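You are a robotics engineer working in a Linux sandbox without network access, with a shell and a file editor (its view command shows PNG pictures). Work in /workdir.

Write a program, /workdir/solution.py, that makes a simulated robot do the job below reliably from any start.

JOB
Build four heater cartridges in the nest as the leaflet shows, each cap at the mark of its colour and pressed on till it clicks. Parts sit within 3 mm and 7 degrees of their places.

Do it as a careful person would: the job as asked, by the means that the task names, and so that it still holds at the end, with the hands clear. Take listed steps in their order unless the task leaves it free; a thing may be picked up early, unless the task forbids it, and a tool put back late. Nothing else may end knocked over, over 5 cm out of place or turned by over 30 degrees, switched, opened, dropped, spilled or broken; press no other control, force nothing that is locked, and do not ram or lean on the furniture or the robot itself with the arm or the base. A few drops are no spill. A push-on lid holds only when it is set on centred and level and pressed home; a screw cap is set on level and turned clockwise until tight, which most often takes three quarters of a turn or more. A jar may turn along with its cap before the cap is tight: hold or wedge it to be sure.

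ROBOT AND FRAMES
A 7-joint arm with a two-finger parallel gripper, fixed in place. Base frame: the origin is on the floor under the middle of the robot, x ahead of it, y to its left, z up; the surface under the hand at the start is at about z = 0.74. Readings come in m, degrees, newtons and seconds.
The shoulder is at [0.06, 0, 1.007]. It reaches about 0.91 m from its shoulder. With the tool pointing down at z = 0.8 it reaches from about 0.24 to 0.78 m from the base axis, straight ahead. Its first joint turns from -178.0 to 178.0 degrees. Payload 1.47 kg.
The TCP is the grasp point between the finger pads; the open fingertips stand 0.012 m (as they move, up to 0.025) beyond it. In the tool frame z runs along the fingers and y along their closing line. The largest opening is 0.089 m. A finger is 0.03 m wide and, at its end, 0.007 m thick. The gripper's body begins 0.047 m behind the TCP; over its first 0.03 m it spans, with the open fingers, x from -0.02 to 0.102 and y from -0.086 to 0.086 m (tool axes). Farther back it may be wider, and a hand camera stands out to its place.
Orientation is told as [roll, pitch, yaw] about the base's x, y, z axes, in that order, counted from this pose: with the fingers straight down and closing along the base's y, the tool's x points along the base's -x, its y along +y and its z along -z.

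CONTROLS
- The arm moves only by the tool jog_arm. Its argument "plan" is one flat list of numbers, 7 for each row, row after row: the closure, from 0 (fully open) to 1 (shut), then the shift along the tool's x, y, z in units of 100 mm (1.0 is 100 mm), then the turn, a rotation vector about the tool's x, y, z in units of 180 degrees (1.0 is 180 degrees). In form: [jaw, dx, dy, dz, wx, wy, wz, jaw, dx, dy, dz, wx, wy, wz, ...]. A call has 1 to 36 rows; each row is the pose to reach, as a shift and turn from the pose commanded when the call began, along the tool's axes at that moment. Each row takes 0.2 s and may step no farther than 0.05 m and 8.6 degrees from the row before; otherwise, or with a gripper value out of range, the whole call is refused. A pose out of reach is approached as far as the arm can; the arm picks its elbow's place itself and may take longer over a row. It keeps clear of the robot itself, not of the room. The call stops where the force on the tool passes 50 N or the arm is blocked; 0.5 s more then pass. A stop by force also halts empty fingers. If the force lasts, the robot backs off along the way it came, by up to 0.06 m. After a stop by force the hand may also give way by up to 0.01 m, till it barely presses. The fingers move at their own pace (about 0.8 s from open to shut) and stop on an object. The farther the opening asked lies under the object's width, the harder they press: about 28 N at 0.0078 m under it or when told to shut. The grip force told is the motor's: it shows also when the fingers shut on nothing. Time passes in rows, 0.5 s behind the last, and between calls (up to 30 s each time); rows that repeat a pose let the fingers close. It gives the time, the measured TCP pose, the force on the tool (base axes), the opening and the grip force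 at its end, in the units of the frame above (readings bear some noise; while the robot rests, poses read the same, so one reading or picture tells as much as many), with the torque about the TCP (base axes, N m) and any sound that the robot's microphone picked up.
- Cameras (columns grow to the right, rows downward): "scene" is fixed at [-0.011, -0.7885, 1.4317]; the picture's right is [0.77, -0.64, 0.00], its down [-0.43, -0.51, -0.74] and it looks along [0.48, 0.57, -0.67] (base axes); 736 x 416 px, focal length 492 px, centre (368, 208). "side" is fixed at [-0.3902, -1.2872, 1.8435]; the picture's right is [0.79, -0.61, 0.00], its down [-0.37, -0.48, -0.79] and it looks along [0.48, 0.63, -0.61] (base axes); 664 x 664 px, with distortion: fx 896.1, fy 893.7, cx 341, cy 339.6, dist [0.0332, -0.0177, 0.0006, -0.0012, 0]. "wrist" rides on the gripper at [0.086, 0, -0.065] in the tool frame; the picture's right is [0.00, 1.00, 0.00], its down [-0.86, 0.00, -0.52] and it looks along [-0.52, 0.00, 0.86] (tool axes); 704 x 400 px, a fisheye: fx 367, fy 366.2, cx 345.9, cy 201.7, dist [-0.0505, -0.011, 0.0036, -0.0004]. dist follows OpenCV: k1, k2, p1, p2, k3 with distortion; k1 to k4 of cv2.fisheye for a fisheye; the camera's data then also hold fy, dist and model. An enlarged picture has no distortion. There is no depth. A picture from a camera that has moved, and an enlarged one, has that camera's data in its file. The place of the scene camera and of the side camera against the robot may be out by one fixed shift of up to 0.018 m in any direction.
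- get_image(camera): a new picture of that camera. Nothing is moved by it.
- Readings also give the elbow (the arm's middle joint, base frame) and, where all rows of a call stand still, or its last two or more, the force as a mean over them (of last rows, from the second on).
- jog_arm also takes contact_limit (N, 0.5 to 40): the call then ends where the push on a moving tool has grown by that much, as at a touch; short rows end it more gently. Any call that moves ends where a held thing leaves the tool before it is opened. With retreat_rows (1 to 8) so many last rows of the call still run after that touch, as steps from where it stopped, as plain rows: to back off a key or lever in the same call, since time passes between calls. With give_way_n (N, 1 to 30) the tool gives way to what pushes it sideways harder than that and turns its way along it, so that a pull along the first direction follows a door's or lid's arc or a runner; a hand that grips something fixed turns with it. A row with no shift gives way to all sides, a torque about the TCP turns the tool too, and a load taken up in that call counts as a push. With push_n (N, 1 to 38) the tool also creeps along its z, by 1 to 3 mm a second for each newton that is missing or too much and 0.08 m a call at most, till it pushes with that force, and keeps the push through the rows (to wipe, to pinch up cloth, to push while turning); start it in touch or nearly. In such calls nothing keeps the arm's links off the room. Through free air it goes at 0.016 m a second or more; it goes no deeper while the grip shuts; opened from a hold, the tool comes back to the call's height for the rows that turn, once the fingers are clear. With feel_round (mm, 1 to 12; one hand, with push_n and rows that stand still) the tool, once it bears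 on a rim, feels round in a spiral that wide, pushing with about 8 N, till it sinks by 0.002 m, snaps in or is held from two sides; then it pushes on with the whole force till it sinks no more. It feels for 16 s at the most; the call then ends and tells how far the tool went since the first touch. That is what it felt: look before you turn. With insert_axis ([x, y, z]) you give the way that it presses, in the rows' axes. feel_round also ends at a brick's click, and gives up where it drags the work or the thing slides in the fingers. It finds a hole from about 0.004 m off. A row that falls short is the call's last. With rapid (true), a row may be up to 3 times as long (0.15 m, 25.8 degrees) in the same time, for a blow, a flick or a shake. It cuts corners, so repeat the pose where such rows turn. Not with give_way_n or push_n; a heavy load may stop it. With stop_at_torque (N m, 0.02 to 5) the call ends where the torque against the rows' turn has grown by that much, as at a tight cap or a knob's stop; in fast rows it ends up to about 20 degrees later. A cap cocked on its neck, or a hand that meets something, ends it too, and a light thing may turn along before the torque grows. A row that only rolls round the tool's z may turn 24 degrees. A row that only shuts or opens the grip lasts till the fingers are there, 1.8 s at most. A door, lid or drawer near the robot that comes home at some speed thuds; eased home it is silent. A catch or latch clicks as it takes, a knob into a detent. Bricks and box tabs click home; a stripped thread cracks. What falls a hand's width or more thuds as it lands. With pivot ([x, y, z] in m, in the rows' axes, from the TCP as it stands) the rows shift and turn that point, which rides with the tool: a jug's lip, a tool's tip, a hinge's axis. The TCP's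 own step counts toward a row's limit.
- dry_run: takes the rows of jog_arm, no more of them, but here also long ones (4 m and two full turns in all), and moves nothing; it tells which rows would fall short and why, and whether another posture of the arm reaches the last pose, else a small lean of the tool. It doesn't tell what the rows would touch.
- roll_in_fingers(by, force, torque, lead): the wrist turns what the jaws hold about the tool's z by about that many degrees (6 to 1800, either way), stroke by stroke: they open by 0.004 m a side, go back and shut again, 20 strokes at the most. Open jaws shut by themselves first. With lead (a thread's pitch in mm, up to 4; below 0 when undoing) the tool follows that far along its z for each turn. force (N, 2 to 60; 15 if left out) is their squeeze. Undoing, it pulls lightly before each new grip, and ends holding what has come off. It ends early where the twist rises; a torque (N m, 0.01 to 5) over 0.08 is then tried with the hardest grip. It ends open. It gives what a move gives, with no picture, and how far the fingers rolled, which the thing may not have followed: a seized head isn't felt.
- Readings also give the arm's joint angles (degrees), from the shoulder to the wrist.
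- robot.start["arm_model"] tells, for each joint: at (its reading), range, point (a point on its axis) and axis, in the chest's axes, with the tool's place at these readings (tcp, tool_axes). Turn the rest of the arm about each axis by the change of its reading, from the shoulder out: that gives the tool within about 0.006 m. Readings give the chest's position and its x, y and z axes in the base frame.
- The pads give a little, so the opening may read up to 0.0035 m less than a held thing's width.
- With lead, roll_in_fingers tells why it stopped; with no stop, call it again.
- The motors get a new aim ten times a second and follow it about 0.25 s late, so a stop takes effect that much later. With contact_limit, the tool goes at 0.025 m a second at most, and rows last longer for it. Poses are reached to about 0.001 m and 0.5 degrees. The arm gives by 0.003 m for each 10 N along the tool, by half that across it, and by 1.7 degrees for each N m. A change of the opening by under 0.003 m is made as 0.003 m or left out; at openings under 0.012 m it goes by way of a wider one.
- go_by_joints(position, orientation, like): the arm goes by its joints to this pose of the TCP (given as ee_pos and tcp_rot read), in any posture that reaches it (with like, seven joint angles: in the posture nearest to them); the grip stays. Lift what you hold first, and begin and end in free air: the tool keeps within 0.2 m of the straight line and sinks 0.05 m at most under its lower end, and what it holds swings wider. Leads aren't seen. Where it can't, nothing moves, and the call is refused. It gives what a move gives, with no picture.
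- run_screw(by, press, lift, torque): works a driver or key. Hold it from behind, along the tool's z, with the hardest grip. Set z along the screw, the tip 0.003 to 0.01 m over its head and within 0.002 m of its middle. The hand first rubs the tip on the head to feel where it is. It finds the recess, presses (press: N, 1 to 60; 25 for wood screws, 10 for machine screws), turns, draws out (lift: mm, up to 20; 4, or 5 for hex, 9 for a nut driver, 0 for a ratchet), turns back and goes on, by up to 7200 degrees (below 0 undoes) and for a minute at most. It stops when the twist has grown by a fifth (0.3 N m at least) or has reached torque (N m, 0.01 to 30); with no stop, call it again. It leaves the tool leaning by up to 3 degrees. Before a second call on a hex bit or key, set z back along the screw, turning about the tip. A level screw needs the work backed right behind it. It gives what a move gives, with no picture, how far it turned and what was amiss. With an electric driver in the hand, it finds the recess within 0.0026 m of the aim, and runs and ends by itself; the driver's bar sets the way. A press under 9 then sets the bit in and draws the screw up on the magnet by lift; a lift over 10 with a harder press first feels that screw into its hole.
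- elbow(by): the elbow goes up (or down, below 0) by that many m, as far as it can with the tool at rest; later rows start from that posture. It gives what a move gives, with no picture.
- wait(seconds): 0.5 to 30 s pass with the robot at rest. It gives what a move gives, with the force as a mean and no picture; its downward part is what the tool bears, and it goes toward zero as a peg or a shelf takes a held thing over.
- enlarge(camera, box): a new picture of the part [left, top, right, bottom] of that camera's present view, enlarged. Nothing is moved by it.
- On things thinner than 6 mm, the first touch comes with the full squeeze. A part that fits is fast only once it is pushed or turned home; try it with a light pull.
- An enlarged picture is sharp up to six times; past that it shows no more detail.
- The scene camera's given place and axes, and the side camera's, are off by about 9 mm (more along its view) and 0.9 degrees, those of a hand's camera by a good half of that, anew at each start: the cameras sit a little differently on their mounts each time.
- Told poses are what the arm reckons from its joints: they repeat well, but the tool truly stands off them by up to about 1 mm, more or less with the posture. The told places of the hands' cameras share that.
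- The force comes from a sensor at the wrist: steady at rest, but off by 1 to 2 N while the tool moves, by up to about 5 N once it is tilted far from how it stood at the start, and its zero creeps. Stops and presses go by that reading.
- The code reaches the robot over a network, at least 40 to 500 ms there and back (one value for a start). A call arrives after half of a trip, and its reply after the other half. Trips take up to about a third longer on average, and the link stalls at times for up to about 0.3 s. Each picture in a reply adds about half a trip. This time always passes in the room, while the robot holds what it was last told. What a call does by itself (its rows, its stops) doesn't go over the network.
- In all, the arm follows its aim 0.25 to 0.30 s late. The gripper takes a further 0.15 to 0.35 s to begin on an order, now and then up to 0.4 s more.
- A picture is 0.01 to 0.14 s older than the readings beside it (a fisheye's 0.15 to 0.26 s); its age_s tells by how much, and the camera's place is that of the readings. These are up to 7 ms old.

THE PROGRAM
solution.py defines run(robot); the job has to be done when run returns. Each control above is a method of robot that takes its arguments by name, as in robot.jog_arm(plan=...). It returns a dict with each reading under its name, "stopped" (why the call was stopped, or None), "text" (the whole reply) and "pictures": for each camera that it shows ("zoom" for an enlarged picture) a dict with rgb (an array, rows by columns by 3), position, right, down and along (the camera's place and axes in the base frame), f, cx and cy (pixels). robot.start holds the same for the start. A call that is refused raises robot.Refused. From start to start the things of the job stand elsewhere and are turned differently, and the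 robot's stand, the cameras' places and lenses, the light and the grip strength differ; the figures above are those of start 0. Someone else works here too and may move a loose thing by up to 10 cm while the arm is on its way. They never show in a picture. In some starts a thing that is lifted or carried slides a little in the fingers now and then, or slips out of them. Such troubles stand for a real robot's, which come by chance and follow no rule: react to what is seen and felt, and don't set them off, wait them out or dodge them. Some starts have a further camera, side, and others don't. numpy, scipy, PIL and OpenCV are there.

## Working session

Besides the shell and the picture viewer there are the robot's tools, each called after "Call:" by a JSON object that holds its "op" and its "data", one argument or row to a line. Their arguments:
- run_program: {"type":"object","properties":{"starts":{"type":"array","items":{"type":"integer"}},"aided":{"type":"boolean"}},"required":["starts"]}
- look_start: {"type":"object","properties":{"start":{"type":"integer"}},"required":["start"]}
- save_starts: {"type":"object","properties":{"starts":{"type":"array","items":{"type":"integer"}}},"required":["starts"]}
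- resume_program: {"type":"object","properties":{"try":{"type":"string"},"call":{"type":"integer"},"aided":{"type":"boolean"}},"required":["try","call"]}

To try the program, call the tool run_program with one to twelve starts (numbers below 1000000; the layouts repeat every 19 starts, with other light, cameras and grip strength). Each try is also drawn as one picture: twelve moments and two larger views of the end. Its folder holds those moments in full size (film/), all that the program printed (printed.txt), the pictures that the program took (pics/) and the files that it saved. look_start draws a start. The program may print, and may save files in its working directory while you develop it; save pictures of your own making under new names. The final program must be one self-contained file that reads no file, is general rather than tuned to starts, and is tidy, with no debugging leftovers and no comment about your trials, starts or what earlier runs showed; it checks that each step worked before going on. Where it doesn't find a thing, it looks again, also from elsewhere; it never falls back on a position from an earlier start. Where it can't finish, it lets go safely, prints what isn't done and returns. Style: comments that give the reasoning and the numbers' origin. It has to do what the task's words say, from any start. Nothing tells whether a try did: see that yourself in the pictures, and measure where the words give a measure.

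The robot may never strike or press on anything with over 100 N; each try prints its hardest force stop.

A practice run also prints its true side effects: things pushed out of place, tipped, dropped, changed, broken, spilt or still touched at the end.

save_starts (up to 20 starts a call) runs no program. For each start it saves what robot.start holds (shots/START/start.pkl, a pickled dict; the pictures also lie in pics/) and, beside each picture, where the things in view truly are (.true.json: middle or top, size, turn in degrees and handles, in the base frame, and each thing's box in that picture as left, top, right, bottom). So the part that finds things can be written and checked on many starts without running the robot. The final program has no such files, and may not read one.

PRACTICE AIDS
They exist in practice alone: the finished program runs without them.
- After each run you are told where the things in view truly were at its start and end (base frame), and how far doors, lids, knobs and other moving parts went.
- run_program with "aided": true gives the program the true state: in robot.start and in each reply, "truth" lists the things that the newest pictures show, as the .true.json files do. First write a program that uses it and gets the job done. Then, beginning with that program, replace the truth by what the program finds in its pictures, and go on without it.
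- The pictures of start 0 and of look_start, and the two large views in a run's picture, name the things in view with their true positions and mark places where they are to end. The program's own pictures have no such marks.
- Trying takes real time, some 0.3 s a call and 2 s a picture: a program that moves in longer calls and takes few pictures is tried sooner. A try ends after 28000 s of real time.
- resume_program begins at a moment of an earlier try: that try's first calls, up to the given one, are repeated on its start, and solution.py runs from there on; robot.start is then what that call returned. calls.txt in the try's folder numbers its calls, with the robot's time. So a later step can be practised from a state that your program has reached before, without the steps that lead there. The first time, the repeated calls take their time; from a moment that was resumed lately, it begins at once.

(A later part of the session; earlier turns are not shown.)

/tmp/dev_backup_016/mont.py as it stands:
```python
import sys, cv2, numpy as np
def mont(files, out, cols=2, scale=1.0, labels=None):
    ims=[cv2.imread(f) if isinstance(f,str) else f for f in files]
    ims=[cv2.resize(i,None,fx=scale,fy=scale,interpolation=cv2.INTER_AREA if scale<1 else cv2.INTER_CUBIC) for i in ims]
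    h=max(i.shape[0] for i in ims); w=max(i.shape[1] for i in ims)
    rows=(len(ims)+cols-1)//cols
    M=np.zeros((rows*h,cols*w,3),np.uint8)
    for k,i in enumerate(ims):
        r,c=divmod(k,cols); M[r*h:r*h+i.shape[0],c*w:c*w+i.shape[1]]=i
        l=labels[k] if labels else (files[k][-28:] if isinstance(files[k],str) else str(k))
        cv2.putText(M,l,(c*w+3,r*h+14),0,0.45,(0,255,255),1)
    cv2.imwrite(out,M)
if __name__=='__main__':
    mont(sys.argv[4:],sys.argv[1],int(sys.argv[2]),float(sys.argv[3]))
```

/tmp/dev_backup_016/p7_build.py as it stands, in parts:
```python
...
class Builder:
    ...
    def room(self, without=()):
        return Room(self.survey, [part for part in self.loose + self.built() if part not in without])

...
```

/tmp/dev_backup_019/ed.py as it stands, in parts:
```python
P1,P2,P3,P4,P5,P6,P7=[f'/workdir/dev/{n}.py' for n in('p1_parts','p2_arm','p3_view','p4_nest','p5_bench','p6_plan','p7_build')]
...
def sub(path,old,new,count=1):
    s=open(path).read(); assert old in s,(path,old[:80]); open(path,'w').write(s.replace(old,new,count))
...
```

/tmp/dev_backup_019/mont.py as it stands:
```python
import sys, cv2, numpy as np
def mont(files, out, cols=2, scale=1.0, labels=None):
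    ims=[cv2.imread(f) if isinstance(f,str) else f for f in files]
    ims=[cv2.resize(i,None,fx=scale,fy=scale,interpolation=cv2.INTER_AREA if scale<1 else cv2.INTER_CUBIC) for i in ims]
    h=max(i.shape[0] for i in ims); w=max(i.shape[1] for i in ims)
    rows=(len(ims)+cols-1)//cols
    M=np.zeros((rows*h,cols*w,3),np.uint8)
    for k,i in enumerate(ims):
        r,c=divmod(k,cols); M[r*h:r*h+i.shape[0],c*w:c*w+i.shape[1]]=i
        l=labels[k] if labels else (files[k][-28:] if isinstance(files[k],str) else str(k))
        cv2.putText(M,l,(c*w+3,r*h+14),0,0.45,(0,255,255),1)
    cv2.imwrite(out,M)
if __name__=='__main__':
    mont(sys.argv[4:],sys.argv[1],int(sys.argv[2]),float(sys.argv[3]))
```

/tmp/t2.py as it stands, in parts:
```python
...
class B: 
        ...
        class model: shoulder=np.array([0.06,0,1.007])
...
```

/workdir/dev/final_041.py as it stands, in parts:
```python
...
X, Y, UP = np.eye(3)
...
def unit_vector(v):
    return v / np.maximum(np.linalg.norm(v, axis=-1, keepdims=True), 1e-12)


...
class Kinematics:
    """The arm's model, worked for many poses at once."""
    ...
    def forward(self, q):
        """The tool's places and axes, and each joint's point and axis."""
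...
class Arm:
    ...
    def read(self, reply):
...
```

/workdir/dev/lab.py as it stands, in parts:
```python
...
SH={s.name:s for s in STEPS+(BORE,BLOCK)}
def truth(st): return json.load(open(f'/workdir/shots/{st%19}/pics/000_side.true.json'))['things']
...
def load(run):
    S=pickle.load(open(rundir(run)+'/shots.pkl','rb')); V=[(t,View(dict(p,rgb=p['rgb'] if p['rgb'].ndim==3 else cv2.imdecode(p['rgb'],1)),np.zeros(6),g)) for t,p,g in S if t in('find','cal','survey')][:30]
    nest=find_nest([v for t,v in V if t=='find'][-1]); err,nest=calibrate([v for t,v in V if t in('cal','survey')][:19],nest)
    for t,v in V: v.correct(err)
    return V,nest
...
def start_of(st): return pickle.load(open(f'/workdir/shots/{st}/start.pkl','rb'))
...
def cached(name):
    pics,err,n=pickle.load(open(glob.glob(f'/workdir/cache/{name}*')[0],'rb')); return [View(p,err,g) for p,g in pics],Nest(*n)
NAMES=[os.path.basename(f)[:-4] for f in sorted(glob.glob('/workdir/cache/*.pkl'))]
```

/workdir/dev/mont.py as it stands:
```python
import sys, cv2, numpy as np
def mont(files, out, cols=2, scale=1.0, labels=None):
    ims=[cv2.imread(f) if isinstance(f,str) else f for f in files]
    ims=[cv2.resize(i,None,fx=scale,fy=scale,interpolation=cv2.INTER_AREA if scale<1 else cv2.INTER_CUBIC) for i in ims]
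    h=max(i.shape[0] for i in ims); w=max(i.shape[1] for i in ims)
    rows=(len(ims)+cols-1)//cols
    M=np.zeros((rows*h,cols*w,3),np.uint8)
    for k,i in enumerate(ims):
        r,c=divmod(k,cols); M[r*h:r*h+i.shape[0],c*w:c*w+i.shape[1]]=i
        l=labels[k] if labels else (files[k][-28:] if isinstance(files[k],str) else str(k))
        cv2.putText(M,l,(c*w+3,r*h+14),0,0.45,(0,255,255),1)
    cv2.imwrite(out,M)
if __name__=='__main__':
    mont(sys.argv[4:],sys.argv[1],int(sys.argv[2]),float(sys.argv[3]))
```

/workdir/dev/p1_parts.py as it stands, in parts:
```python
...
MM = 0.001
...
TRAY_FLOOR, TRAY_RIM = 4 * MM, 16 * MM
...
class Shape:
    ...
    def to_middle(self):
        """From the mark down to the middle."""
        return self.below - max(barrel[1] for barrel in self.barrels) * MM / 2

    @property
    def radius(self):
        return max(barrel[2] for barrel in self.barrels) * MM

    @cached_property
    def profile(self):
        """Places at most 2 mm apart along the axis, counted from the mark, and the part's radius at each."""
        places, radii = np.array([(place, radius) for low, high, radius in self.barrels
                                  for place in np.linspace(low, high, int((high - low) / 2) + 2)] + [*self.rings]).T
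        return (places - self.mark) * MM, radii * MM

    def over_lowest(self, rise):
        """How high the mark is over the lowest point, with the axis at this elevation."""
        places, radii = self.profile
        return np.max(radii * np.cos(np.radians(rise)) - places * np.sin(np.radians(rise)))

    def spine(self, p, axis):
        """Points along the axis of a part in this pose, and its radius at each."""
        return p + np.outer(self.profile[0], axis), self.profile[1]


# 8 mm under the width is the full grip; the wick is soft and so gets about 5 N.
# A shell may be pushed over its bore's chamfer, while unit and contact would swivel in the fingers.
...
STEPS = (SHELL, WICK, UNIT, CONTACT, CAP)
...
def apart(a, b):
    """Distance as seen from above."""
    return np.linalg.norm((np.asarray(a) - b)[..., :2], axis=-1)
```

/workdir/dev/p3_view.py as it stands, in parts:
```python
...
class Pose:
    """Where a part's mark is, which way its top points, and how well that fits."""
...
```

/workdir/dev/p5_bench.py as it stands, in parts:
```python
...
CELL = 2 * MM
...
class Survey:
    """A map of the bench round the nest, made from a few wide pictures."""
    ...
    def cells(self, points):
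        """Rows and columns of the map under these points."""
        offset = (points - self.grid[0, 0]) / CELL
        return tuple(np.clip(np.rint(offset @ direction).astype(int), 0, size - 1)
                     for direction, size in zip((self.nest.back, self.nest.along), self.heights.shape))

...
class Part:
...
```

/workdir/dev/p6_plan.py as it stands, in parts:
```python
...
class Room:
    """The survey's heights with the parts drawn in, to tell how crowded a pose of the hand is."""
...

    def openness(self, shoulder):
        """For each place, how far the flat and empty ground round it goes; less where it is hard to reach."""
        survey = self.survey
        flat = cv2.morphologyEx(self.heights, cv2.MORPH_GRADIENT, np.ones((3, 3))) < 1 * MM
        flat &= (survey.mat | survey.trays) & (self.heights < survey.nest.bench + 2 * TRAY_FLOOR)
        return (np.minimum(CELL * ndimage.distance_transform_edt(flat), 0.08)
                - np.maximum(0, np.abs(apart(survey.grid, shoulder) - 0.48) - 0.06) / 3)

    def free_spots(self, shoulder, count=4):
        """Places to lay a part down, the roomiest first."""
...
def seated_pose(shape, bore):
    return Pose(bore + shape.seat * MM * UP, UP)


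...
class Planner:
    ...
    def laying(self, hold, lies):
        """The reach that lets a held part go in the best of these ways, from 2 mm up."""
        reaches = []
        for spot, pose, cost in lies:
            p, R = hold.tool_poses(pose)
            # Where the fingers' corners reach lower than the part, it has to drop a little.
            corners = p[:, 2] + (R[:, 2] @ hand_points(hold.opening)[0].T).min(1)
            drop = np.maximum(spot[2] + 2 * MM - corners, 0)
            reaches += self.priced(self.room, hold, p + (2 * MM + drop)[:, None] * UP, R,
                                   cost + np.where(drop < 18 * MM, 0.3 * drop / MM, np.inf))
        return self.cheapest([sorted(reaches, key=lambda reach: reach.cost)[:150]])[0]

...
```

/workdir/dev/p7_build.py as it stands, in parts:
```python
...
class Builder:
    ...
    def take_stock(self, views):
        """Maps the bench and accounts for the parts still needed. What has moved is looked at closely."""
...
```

View /workdir/runs/042_start6001/pics/000_scene.png

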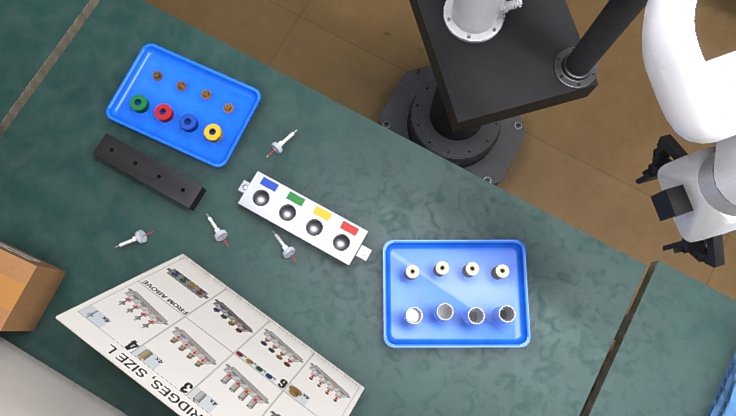

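```bash
cd /workdir && cat > solution.py <<'E'
def run(robot):
    print(robot.start["text"][:330])
E
grep -c detour runs/040_*/printed.txt; grep -B2 -A1 detour runs/040_*/printed.txt | cut -c1-170 | head -30; cat dev/plan_eval.py; sed -n 1,60p dev/p4_nest.py
```

```text
runs/040_start4004/printed.txt:0
runs/040_start4006/printed.txt:0
runs/040_start4007/printed.txt:0
runs/040_start4008/printed.txt:0
runs/040_start4009/printed.txt:0
runs/040_start4018/printed.txt:0
exec(open('dev/lab.py').read())
class B(Builder):
    def __init__(s,nest): s.nest=nest; s.survey=None; s.stacks={c:[] for c in nest.bores}; s.loose=[]; s.in_work=None; s.log=[]
    def inspect(s,trials):
        p=trials[0]; ok=any(np.linalg.norm(np.array(t['centre'])-p.middle)<0.012 and p.shape.name in t['name'] for t in s.T)
        if ok: s.loose.append(p)
new_hand=hand_points
src=open('/tmp/p6_old.py').read(); ns=dict(globals()); exec(src[:src.index('class Room')],ns); old_hand=ns['hand_points']
seen=set()
for n in sys.argv[1:] or NAMES:
    st=int(n.split('start')[1])
    if st%19 in seen or n.startswith('018_start9'): continue
    seen.add(st%19)
    V,nest=cached(n); b=B(nest); b.T=truth(st); b.take_stock(V); model=Kinematics(start_of(st%19)); loose0=list(b.loose)
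    for name,hand in (('old',old_hand),('new',new_hand)):
        hand_points=hand; b.loose=list(loose0); b.stacks={c:[] for c in nest.bores}; out=[]
        for shape in STEPS:
            for colour,stack in reversed(b.stacks.items()):
                parts=[p for p in b.loose if p.shape is shape and p.colour in ('',colour)]
                if not parts: out.append('none'); continue
                t=time.time()
                for part in parts:
                    P=Planner(model,b.survey,[q for q in b.known() if q is not part],[])
                    pick,laying=P.plan(part,nest.bores[colour])
                    if pick: break
                ins=P.insertions(shape,[pick.hold],nest.bores[colour])[0] if pick and not laying else None
                if shape is UNIT or not pick or laying or ins.cost>1.5 or pick.cost>2:
                    out.append(f"{shape.name[:2]} "+('NONE' if not pick else f"t{pick.hold.tilt:.0f} {pick.cost:.1f}+"+(f"L{laying.cost:.1f}" if laying else f"{ins.cost:.1f}"))+f" {time.time()-t:.0f}s")
                b.loose.remove(part); stack.append(Part(shape,seated_pose(shape,nest.bores[colour])))
        print(st%19,name,len(loose0),' | '.join(out),flush=True)


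# ---------------------------------------------------------------------------
# The nest's colour marks, and the calibration of the camera on them
# ---------------------------------------------------------------------------
class Nest:
    """The nest, from the middle of its row of bores: back leads away from the robot, along to the right."""

    def __init__(self, middle, back, colours):
        self.middle, self.back, self.along = middle, back, np.cross(back, UP)
        self.bench = middle[2] - NEST_HEIGHT
        self.bores = {colour: middle + (i - 1.5) * PITCH * self.along for i, colour in enumerate(colours)}
        self.marks = {colour: bore - BORE_BEHIND_MARK * back + MARK_RISE * UP
                      for colour, bore in self.bores.items()}

    def point(self, along, back, height):
        return at_height(self.middle + along * self.along + back * self.back, self.bench + height)


def level_grid(centre, along, half_sizes, cell):
    """Points on a level rectangle: columns run along the given direction, rows to its left."""
    u, v = (np.arange(-half, half, cell) for half in half_sizes)
    return centre + u[None, :, None] * along + v[:, None, None] * np.cross(UP, along)


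def hue_distance(hue, colour):
    return np.abs((hue.astype(int) - HUES[colour] + 90) % 180 - 90)


def colour_patches(view, grid, colour):
    """The middles of patches that have this colour and a mark's size."""
    cell = np.linalg.norm(grid[0, 1] - grid[0, 0])
    image = view.sample(grid)
    hue, saturation, _ = cv2.split(cv2.cvtColor(cv2.GaussianBlur(image, (0, 0), 1), cv2.COLOR_RGB2HSV))
    found = []
    # Exposure decides how saturated a mark looks, so several levels are tried.
    for level in (140, 110, 80, 55):
        mask = (hue_distance(hue, colour) < 20) & (saturation > level)
        count, labels, stats, _ = cv2.connectedComponentsWithStats(mask.astype(np.uint8))
        for i in np.flatnonzero(np.abs(stats[:, 4] * cell ** 2 / MARK_AREA - 1) < 0.35):
            patch = labels == i
            sides = np.sqrt(12 * np.linalg.eigvalsh(np.cov(grid[patch][:, :2].T)))
            middle = grid[patch].mean(0)
            if (np.all(np.abs(sides - MARK_SIDES) < 4.5 * MM) and view.shows(grid[patch]).all()
                    and all(apart(middle, other) > 10 * MM for other in found)):
                found.append(middle)
    return found


def find_nest(view):
    """The nest, roughly, if the view shows the four marks in a row at the bores' pitch."""
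    grid = level_grid(at_height(view.eye, BENCH + NEST_HEIGHT), X, (0.45, 0.45), 1 * MM)
    patches = [colour_patches(view, grid, colour) for colour in HUES]
    for four in itertools.product(*patches):
        marks, middle = dict(zip(HUES, four)), np.mean(four, axis=0)
        back = unit_vector(np.cross(UP, np.linalg.svd(four - middle)[2][0]))
        back *= np.sign(back @ middle)
        colours = sorted(marks, key=lambda colour: marks[colour] @ np.cross(back, UP))
        nest = Nest(middle + BORE_BEHIND_MARK * back, back, colours)
        if all(apart(marks[colour], nest.marks[colour]) < 7 * MM for colour in marks):
```

Call:
{"op": "resume_program", "data": {
  "try": "042_start6001",
  "call": 580,
  "aided": true
}}

```text
start 6001: the program ran to its end; ended at 900 s after 0 calls; force stops 0; side effects: none; picture: runs/044_start6001/film.png
truly, at the start (base frame, m): large shell middle [0.205, 0.595, 0.775], turned -16.0 degrees; large wick middle [0.184, 0.521, 0.766], turned -16.0 degrees; large unit middle [0.555, 0.365, 0.75], turned -158.0 degrees; brass contact middle [0.595, 0.063, 0.75], turned -41.0 degrees; large shell middle [0.258, 0.583, 0.775], turned -16.0 degrees; large wick middle [0.235, 0.503, 0.766], turned -16.0 degrees; large unit middle [0.51, 0.165, 0.75], turned 122.0 degrees; brass contact middle [0.631, 0.023, 0.75], turned -41.0 degrees; large shell middle [0.308, 0.562, 0.775], turned -16.0 degrees; large wick middle [0.287, 0.486, 0.766], turned -16.0 degrees; large unit middle [0.824, 0.273, 0.75], turned -86.0 degrees; brass contact middle [0.675, -0.009, 0.75], turned -41.0 degrees; large shell middle [0.362, 0.553, 0.775], turned -16.0 degrees; large wick middle [0.34, 0.478, 0.766], turned -16.0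 degrees; large unit middle [0.67, 0.298, 0.75], turned -159.0 degrees; brass contact middle [0.717, -0.043, 0.75], turned -41.0 degrees
truly, at the end (base frame, m): large shell middle [0.45, 0.389, 0.777], turned -61.0 degrees; large wick middle [0.45, 0.389, 0.77], turned -59.0 degrees; large unit middle [0.532, 0.307, 0.792], turned 120.0 degrees; brass contact middle [0.573, 0.266, 0.817], turned -21.0 degrees; large shell middle [0.532, 0.307, 0.777], turned -51.0 degrees; large wick middle [0.491, 0.348, 0.77], turned -44.0 degrees; large unit middle [0.491, 0.349, 0.792], turned 53.0 degrees; brass contact middle [0.532, 0.307, 0.817], turned -10.0 degrees; large shell middle [0.573, 0.266, 0.777], turned -55.0 degrees; large wick middle [0.532, 0.307, 0.77], turned -46.0 degrees; large unit middle [0.45, 0.389, 0.792], turned -89.0 degrees; brass contact middle [0.491, 0.349, 0.817], turned 0.0 degrees; large shell middle [0.491, 0.348, 0.777], turned -37.0 degrees; large wick middle [0.573, 0.267, 0.77], turned -43.0 degrees; large unit middle [0.573, 0.266, 0.792], turned -146.0 degrees; brass contact middle [0.676, 0.248, 0.746], turned 39.0 degrees
t: 900.0
ee_pos: [0.321, 0.3307, 0.9007]
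tcp_rot: [0.7, 64.3, -32.7]
force: [-0.5, -0.3, 0.4]
moment: [-0.04, -0.08, -0.03]
finger_gap: 0.012
grasp_force: 0.0
joint angles: [22.4, 20.5, 2.9, 116.9, 49.5, 89.4, -144.6]
elbow: [0.1992, 0.0602, 1.263]
joints allow a turn about the tool's z of: [320.0, -30.0]
chest position: [0.0, -
```

```bash
cd /workdir && cp dev/final_041.py solution.py && cat dev/lab.py | head -50; cat > /tmp/path.py <<'E'
exec(open('dev/lab.py').read())
import json
m=Kinematics(start_of(16))
q=np.radians(np.linspace([22.4,20.5,2.9,116.9,49.5,89.4,-144.6],[28.1,3.8,-7.3,121.6,-0.5,62.2,-9.0],9))
P=m.forward(q)[0]
j=json.load(open('runs/042_start6001/pics/000_scene.json'))
c,r,d,a=(np.array(j[k]) for k in('position','right','down','along'))
def ground(u,v):
    w=a+r*(u-j['cx'])/j['f']+d*(v-j['cy'])/j['f']; return c+w*(0.74-c[2])/w[2]
e0,e1=ground(200,42),ground(600,235)
n=unit_vector(np.cross(e1-e0,UP)); n*=np.sign(n@(np.array([.51,.33,.74])-e0))
print('edge to nest',n@(np.array([.511,.328,.74])-e0))
for p in P: print(p.round(3), round(n@(p-e0),3))
E
python3 /tmp/path.py
```

```text
import pickle,json,glob,time,sys,os
sys.path.insert(0,'/workdir/dev')
for n in sorted(glob.glob('/workdir/dev/p[0-9]_*.py')): exec(compile(open(n).read(),n,'exec'))
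from mont import mont
CAMERA_AT=np.array([0.0863,0,-0.0649]); _vi=View.__init__
View.__init__=lambda s,p,*a: _vi(s,p,*a) if len(a)==3 else _vi(s,p,p.get('mount',CAMERA_AT),*a)
np.set_printoptions(suppress=True,linewidth=170,precision=4,legacy='1.25')
SH={s.name:s for s in STEPS+(BORE,BLOCK)}
def truth(st): return json.load(open(f'/workdir/shots/{st%19}/pics/000_side.true.json'))['things']
def rundir(run): return glob.glob(f'/workdir/runs/{int(run):03d}_*')[0] if str(run).isdigit() else f'/workdir/runs/{run}'
class Run:
    def __init__(s,run):
        s.dir=rundir(run); s.S=pickle.load(open(s.dir+'/shots.pkl','rb')); s.fits={d['n']:d for k,d,g in s.S if k=='fit'}; s.cache={}
        s.err=[d['err'] for k,d,g in s.S if k not in('fit','truth','mark') and 'err' in d][-1]
    def view(s,i):
        if i not in s.cache:
            k,d,g=s.S[i]; d=dict(d)
            if d['rgb'].ndim<3: d['rgb']=cv2.imdecode(d['rgb'],1)
            s.cache[i]=View(d,s.err,g)
        return s.cache[i]
    def views(s,kind): return [s.view(i) for i,(k,d,g) in enumerate(s.S) if k==kind]
    def fit(s,n):
        f=s.fits[n]; vs=[s.view(i) for i in f['views']]
        for v in vs: v.in_the_way=[Part(SH[a],Pose(b,c)) for a,b,c in f.get('way',[])]
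        return replace(SH[f['shape']],squash=f['squash']) if f.get('squash',1)!=1 else SH[f['shape']],vs,Pose(f['p'],f['axis'],f['fit'])
    def show(s,ns,out='/tmp/a.png',cols=3,scale=0.6,edges=False):
        ims=[];labels=[]
        for n in ns:
            sh,vs,pose=s.fit(n)
            for v in vs: ims.append(draw(sh,v,pose,edges=edges)); labels.append(f"#{n} {s.fits[n]['tag']} {pose.fit:.2f}")
        if os.path.exists(out): os.remove(out)
        mont(ims,out,cols,scale,labels)
def load(run):
    S=pickle.load(open(rundir(run)+'/shots.pkl','rb')); V=[(t,View(dict(p,rgb=p['rgb'] if p['rgb'].ndim==3 else cv2.imdecode(p['rgb'],1)),np.zeros(6),g)) for t,p,g in S if t in('find','cal','survey')][:30]
    nest=find_nest([v for t,v in V if t=='find'][-1]); err,nest=calibrate([v for t,v in V if t in('cal','survey')][:19],nest)
    for t,v in V: v.correct(err)
    return V,nest
def draw(shape,v,pose,im=None,col=(0,0,255),edges=True):
    if im is None:
        im=v.rgb[...,::-1].copy()
        if edges:
            v.edges(1); e=np.linalg.norm(v.edge_maps['thin'],axis=2); im=np.maximum(im,(e*200).astype(np.uint8)[...,None]*np.array([1,1,0],np.uint8))
    o=Outline(shape,v,pose.p,pose.axis,1e-3); uv=v.project(pose.p+o.local@o.frames(pose.p[None],pose.axis[None])[0])
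    for u in uv: cv2.circle(im,(int(u[0]*16),int(u[1]*16)),22 if o.scale>2500 else 8,col,-1,cv2.LINE_AA,4)
    return im
def start_of(st): return pickle.load(open(f'/workdir/shots/{st}/start.pkl','rb'))
def mapimg(S,parts=(),pts=None,scale=1.3):
    im=np.median([np.where(v.shows(S.grid)[...,None],v.sample(S.grid),np.nan) for v in S.views],0) if 0 else np.nanmedian([np.where(v.shows(S.grid)[...,None],v.sample(S.grid),np.nan) for v in S.views],0)
    im=np.nan_to_num(im).astype(np.uint8)[...,::-1].copy(); h=S.heights-S.nest.bench
    for lv,c in ((.002,(255,255,0)),(.02,(0,255,0)),(.05,(0,0,255)),(.15,(255,0,255))):
edge to nest 0.23447123013291693
[0.321 0.331 0.901] 0.107
[0.332 0.307 0.889] 0.097
[0.346 0.283 0.88 ] 0.089
[0.363 0.259 0.875] 0.083
[0.382 0.236 0.874] 0.079
[0.404 0.213 0.877] 0.077
[0.426 0.191 0.883] 0.076
[0.448 0.172 0.893] 0.077
[0.471 0.154 0.906] 0.079
```

```bash
cd /workdir
sed -n 50,80p dev/lab.py; cat dev/ed.py; ls dev; nproc
```

```text
    for lv,c in ((.002,(255,255,0)),(.02,(0,255,0)),(.05,(0,0,255)),(.15,(255,0,255))):
        cv2.drawContours(im,cv2.findContours((h>lv).astype(np.uint8),cv2.RETR_LIST,cv2.CHAIN_APPROX_NONE)[0],-1,c,1)
    for p in parts:
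        r,c=S.cells(p.shape.spine(p.pose.p,p.pose.axis)[0]); im[r,c]=(0,0,255)
    if pts is not None: r,c=S.cells(pts); im[r,c]=(0,255,255)
    return cv2.resize(im[::-1],None,fx=scale,fy=scale)
def cached(name):
    pics,err,n=pickle.load(open(glob.glob(f'/workdir/cache/{name}*')[0],'rb')); return [View(p,err,g) for p,g in pics],Nest(*n)
NAMES=[os.path.basename(f)[:-4] for f in sorted(glob.glob('/workdir/cache/*.pkl'))]
P1,P2,P3,P4,P5,P6,P7=[f'/workdir/dev/{n}.py' for n in('p1_parts','p2_arm','p3_view','p4_nest','p5_bench','p6_plan','p7_build')]
DBG='/workdir/dev/debug.py'
def sub(path,old,new,count=1):
    s=open(path).read(); assert old in s,(path,old[:80]); open(path,'w').write(s.replace(old,new,count))
def between(path,a,b,new):
    s=open(path).read(); i=s.index(a); j=s.index(b,i) if b else len(s); open(path,'w').write(s[:i]+new+s[j:])
base0.py
cal0.py
debug.py
e1.py
e2.py
e3.py
e4.py
e5.py
e6.py
ed.py
ends.py
final_039.py
final_041.py
geo.py
geo2.py
insp_eval.py
jam_head.py
lab.py
margins.py
mk_resume.py
mkcache.py
mont.py
odd_eval.py
p1_parts.py
p2_arm.py
p3_view.py
p4_nest.py
p5_bench.py
p6_plan.py
p7_build.py
plan_eval.py
stock_eval.py
t1.py
t2.py
t3.py
t4.py
t5.py
t6.py
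x_closeups.py
x_drops.py
x_resume.py
x_scatter.py
x_swing.py
x_wedge.py
x_wick.py
2
```

```bash
cd /workdir && cat > dev/spot_eval.py <<'E'
# for each layout: where would a toppled part be re-laid, and how near the edge does it get carried
exec(open('dev/lab.py').read())
class B(Builder):
    def __init__(s,nest): s.nest=nest; s.survey=None; s.stacks={c:[] for c in nest.bores}; s.loose=[]; s.in_work=None; s.log=[]
    def inspect(s,trials):
        p=trials[0]; ok=any(np.linalg.norm(np.array(t['centre'])-p.middle)<0.012 and p.shape.name in t['name'] for t in s.T)
        if ok: s.loose.append(p)
def states():
    if os.path.exists('/tmp/states.pkl'): return pickle.load(open('/tmp/states.pkl','rb'))
    out={}
    for n in NAMES:
        st=int(n.split('start')[1])
        if st%19 in out or n.startswith('018_start9'): continue
        V,nest=cached(n); b=B(nest); b.T=truth(st); b.take_stock(V)
        S=b.survey; keep={k:getattr(S,k) for k in ('nest','grid','mat','trays','others','floor','tall','heights')}
        out[st%19]=(keep,[(p.shape.name,p.pose.p,p.pose.axis,p.colour) for p in b.loose])
    pickle.dump(out,open('/tmp/states.pkl','wb')); return out
def state(lay,stage):
    keep,parts=states()[lay]; S=Survey.__new__(Survey); S.__dict__.update(keep); nest=S.nest
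    parts=[Part(SH[a],Pose(b,c),d) for a,b,c,d in parts]
    built=[Part(sh,seated_pose(sh,b)) for sh in STEPS[:stage] for b in nest.bores.values()]
    return S,[p for p in parts if STEPS.index(p.shape)>=stage],built
if __name__=='__main__' and len(sys.argv)==1:
    ims=[]
    for lay in sorted(states()):
        S,loose,built=state(lay,3); model=Kinematics(start_of(lay)); room=Room(S,loose+built)
        edge=CELL*ndimage.distance_transform_edt(~S.floor)
        spots=room.free_spots(model.shoulder); op=room.openness(model.shoulder)
        print(lay,'nest-edge %.2f'%edge[S.cells(S.nest.middle)],' | '.join(f"{'T' if S.trays[S.cells(s)] else ' '} e{edge[S.cells(s)]:.2f} r{apart(s,model.shoulder):.2f} o{op[S.cells(s)]:.3f}" for s in spots),flush=True)
        im=np.zeros(S.mat.shape+(3,),np.uint8); im[S.mat]=(70,90,40); im[S.trays]=(220,120,30); im[S.floor]=(40,80,120); im[room.heights>S.nest.bench+0.008]//=2; im[room.heights>S.nest.bench+0.008]+=100
        for s in spots: r,c=S.cells(s); cv2.circle(im,(int(c),int(r)),6,(0,0,255),-1)
        im=cv2.resize(im[::-1],None,fx=0.45,fy=0.45,interpolation=cv2.INTER_AREA); cv2.putText(im,str(lay),(3,14),0,0.5,(0,255,255),1); ims.append(im)
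    ims.append(ims[0]*0)
    if os.path.exists('/tmp/a.png'): os.remove('/tmp/a.png')
    cv2.imwrite('/tmp/a.png',np.vstack([np.hstack(ims[i:i+4]) for i in range(0,20,4)]))
E
time python3 dev/spot_eval.py
```

```text
0 nest-edge 0.25   e0.08 r0.48 o0.080 |   e0.15 r0.50 o0.080 |   e0.34 r0.52 o0.080 |   e0.35 r0.54 o0.080
1 nest-edge 0.25   e0.08 r0.54 o0.080 | T e0.23 r0.53 o0.080 |   e0.13 r0.40 o0.074 |   e0.07 r0.48 o0.073
2 nest-edge 0.25   e0.08 r0.54 o0.080 | T e0.28 r0.53 o0.080 |   e0.36 r0.54 o0.079 |   e0.08 r0.48 o0.076
3 nest-edge 0.25   e0.08 r0.53 o0.080 | T e0.20 r0.42 o0.080 |   e0.36 r0.51 o0.080 |   e0.15 r0.55 o0.078
4 nest-edge 0.25   e0.08 r0.49 o0.080 |   e0.08 r0.47 o0.080 |   e0.08 r0.45 o0.080 |   e0.08 r0.44 o0.080
5 nest-edge 0.25   e0.08 r0.54 o0.080 | T e0.18 r0.46 o0.080 |   e0.35 r0.54 o0.080 | T e0.19 r0.43 o0.072
6 nest-edge 0.25   e0.08 r0.54 o0.080 |   e0.08 r0.42 o0.080 |   e0.11 r0.42 o0.080 |   e0.12 r0.42 o0.080
7 nest-edge 0.25   e0.08 r0.52 o0.080 | T e0.22 r0.49 o0.080 |   e0.36 r0.54 o0.079 |   e0.36 r0.55 o0.077
8 nest-edge 0.25   e0.08 r0.52 o0.080 |   e0.13 r0.51 o0.080 |   e0.35 r0.54 o0.080 |   e0.36 r0.55 o0.078
9 nest-edge 0.25   e0.08 r0.54 o0.080 |   e0.08 r0.42 o0.080 |   e0.11 r0.42 o0.080 | T e0.17 r0.51 o0.080
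10 nest-edge 0.25   e0.08 r0.54 o0.080 | T e0.14 r0.45 o0.080 | T e0.16 r0.44 o0.076 |   e0.13 r0.39 o0.071
11 nest-edge 0.25   e0.08 r0.52 o0.080 |   e0.08 r0.46 o0.080 |   e0.14 r0.53 o0.080 | T e0.27 r0.52 o0.080
12 nest-edge 0.25   e0.08 r0.54 o0.080 |   e0.09 r0.44 o0.080 | T e0.22 r0.52 o0.080 | T e0.22 r0.50 o0.080
13 nest-edge 0.25   e0.08 r0.48 o0.080 |   e0.08 r0.42 o0.080 |   e0.14 r0.49 o0.080 |   e0.18 r0.48 o0.080
14 nest-edge 0.25 T e0.18 r0.49 o0.080 | T e0.18 r0.53 o0.068 |   e0.08 r0.58 o0.067 |   e0.13 r0.38 o0.066
15 nest-edge 0.25   e0.08 r0.47 o0.080 |   e0.08 r0.54 o0.080 | T e0.21 r0.48 o0.080 | T e0.23 r0.52 o0.080
16 nest-edge 0.25   e0.08 r0.42 o0.080 |   e0.10 r0.42 o0.080 |   e0.12 r0.42 o0.080 |   e0.12 r0.42 o0.080
17 nest-edge 0.25   e0.08 r0.54 o0.080 |   e0.09 r0.42 o0.080 | T e0.18 r0.48 o0.080 | T e0.18 r0.45 o0.080
18 nest-edge 0.25   e0.08 r0.44 o0.080 |   e0.08 r0.43 o0.080 |   e0.13 r0.48 o0.076 |   e0.06 r0.42 o0.060
real	5m24.015s
user	5m21.562s
sys	0m1.053s
```

View /tmp/a.png

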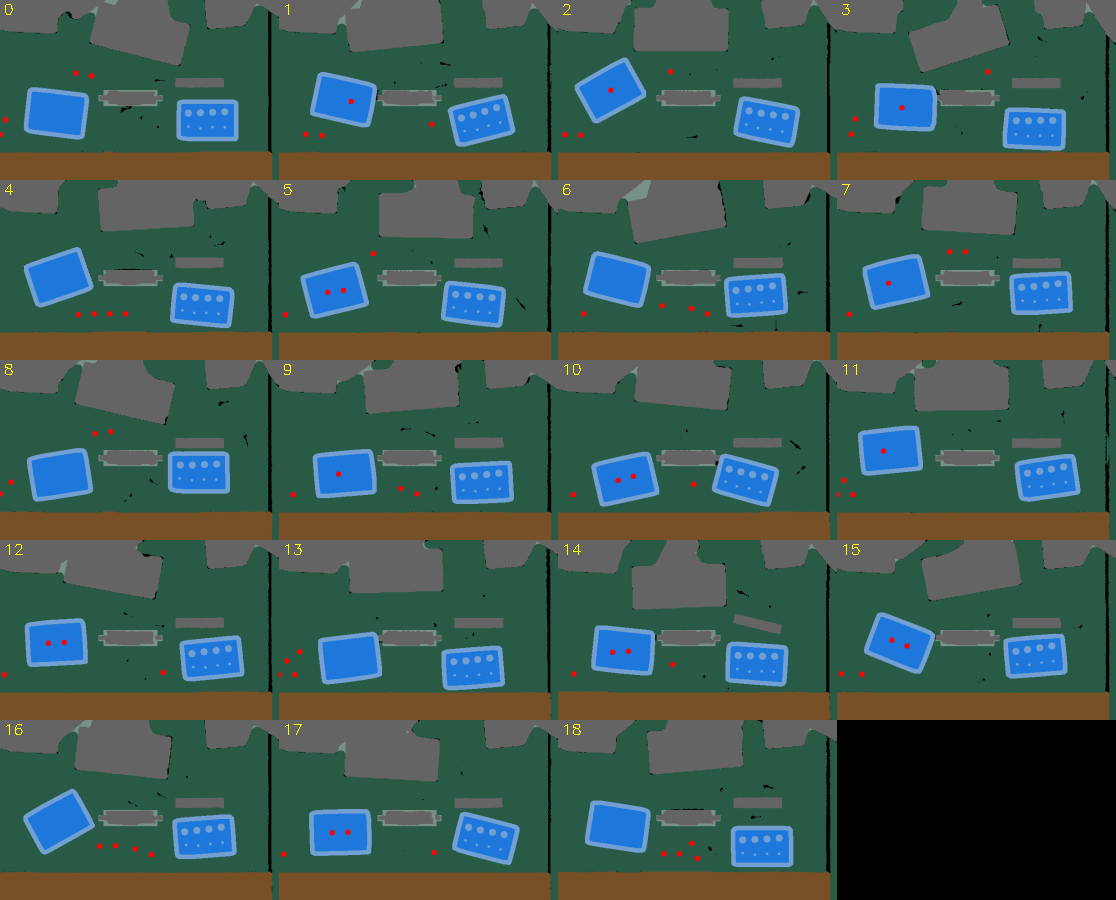

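```bash
cd /workdir && cp dev/p6_plan.py /tmp/p6_before.py && cp dev/p5_bench.py /tmp/p5_before.py && mkdir -p dev/keep041 && cp dev/p[0-9]_*.py dev/keep041/ && grep -n "def slim" -A8 dev/p5_bench.py && python3 - <<'E'
exec(open('/workdir/dev/ed.py').read())
sub(P6,'''    def openness(self, shoulder):
        """For each place, how far the flat and empty ground round it goes; less where it is hard to reach."""
        survey = self.survey
        flat = cv2.morphologyEx(self.heights, cv2.MORPH_GRADIENT, np.ones((3, 3))) < 1 * MM
        flat &= (survey.mat | survey.trays) & (self.heights < survey.nest.bench + 2 * TRAY_FLOOR)
        return (np.minimum(CELL * ndimage.distance_transform_edt(flat), 0.08)
                - np.maximum(0, np.abs(apart(survey.grid, shoulder) - 0.48) - 0.06) / 3)
''','''    @cached_property
    def brink(self):
        """For each place, by how much it is nearer to the bench's edge than 0.2 m, which is
        about as far as a part that slips out may bounce and roll. A tray's walls keep it in."""
        survey = self.survey
        return np.maximum(0.2 - CELL * ndimage.distance_transform_edt(~survey.floor), 0) * ~survey.trays

    def openness(self, shoulder):
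        """For each place, how far the flat and empty ground round it goes; less where
        it is hard to reach, near the bench's edge or a long way from the nest."""
        survey = self.survey
        flat = cv2.morphologyEx(self.heights, cv2.MORPH_GRADIENT, np.ones((3, 3))) < 1 * MM
        flat &= (survey.mat | survey.trays) & (self.heights < survey.nest.bench + 2 * TRAY_FLOOR)
        flat[:, [0, -1]] = False        # nothing is known beyond the map
        return (np.minimum(CELL * ndimage.distance_transform_edt(flat), 0.08)
                - np.maximum(0, np.abs(apart(survey.grid, shoulder) - 0.48) - 0.06) / 3
                - self.brink / 4 - apart(survey.grid, survey.nest.middle) / 40)
''')
sub(P6,'''            # Where the fingers' corners reach lower than the part, it has to drop a little.
''','''            cost += 15 * self.room.brink[self.room.survey.cells(spot)]
            # Where the fingers' corners reach lower than the part, it has to drop a little.
''')
E
time python3 dev/spot_eval.py
```

```text
217:    def slim(self):
218-        """Frees the memory that only the search for parts needs."""
219-        self.layers = self.levels = None
220-        for view in self.views:
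221-            view.edge_maps.clear()
222-
223-
224-@dataclass(eq=False)
225-class Part:
0 nest-edge 0.25   e0.35 r0.54 o0.075 |   e0.35 r0.53 o0.074 |   e0.36 r0.55 o0.073 |   e0.36 r0.55 o0.068
1 nest-edge 0.25 T e0.23 r0.53 o0.074 | T e0.24 r0.57 o0.060 |   e0.13 r0.40 o0.051 |   e0.35 r0.60 o0.047
2 nest-edge 0.25   e0.36 r0.54 o0.075 | T e0.29 r0.53 o0.072 |   e0.36 r0.55 o0.071 | T e0.26 r0.54 o0.066
3 nest-edge 0.25   e0.36 r0.51 o0.076 | T e0.20 r0.42 o0.073 |   e0.35 r0.49 o0.067 |   e0.39 r0.56 o0.062
4 nest-edge 0.25   e0.12 r0.48 o0.057 |   e0.12 r0.48 o0.057 |   e0.12 r0.48 o0.057 |   e0.11 r0.49 o0.053
5 nest-edge 0.25   e0.35 r0.54 o0.075 | T e0.20 r0.44 o0.072 |   e0.35 r0.53 o0.069 | T e0.17 r0.46 o0.064
6 nest-edge 0.25 T e0.23 r0.56 o0.065 |   e0.13 r0.44 o0.058 |   e0.12 r0.43 o0.057 |   e0.12 r0.45 o0.057
7 nest-edge 0.25   e0.36 r0.54 o0.076 |   e0.36 r0.55 o0.074 | T e0.23 r0.46 o0.073 |   e0.37 r0.56 o0.070
8 nest-edge 0.25   e0.35 r0.54 o0.075 |   e0.36 r0.55 o0.075 | T e0.17 r0.41 o0.069 |   e0.37 r0.56 o0.067
9 nest-edge 0.25 T e0.18 r0.49 o0.073 | T e0.17 r0.51 o0.071 |   e0.13 r0.44 o0.058 |   e0.13 r0.48 o0.047
10 nest-edge 0.25 T e0.16 r0.44 o0.073 | T e0.14 r0.45 o0.068 |   e0.35 r0.60 o0.053 |   e0.13 r0.39 o0.049
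11 nest-edge 0.25 T e0.28 r0.50 o0.072 | T e0.27 r0.52 o0.070 |   e0.36 r0.54 o0.066 |   e0.13 r0.41 o0.052
12 nest-edge 0.25 T e0.23 r0.50 o0.073 | T e0.22 r0.52 o0.071 |   e0.13 r0.47 o0.057 |   e0.36 r0.61 o0.052
13 nest-edge 0.25   e0.35 r0.54 o0.074 |   e0.34 r0.53 o0.072 |   e0.36 r0.55 o0.072 |   e0.33 r0.55 o0.068
14 nest-edge 0.25 T e0.18 r0.49 o0.073 | T e0.19 r0.53 o0.072 |   e0.14 r0.41 o0.045 |   e0.13 r0.38 o0.044
15 nest-edge 0.25 T e0.21 r0.48 o0.073 | T e0.23 r0.52 o0.071 |   e0.13 r0.41 o0.054 |   e0.35 r0.61 o0.047
16 nest-edge 0.25 T e0.22 r0.57 o0.060 |   e0.13 r0.43 o0.058 |   e0.13 r0.43 o0.058 |   e0.13 r0.46 o0.058
17 nest-edge 0.25 T e0.18 r0.45 o0.073 | T e0.18 r0.48 o0.071 |   e0.11 r0.43 o0.053 |   e0.35 r0.60 o0.048
18 nest-edge 0.25   e0.12 r0.48 o0.057 |   e0.12 r0.48 o0.057 | T e0.20 r0.60 o0.052 |   e0.15 r0.53 o0.036
real	0m3.370s
user	0m2.841s
sys	0m0.710s
```

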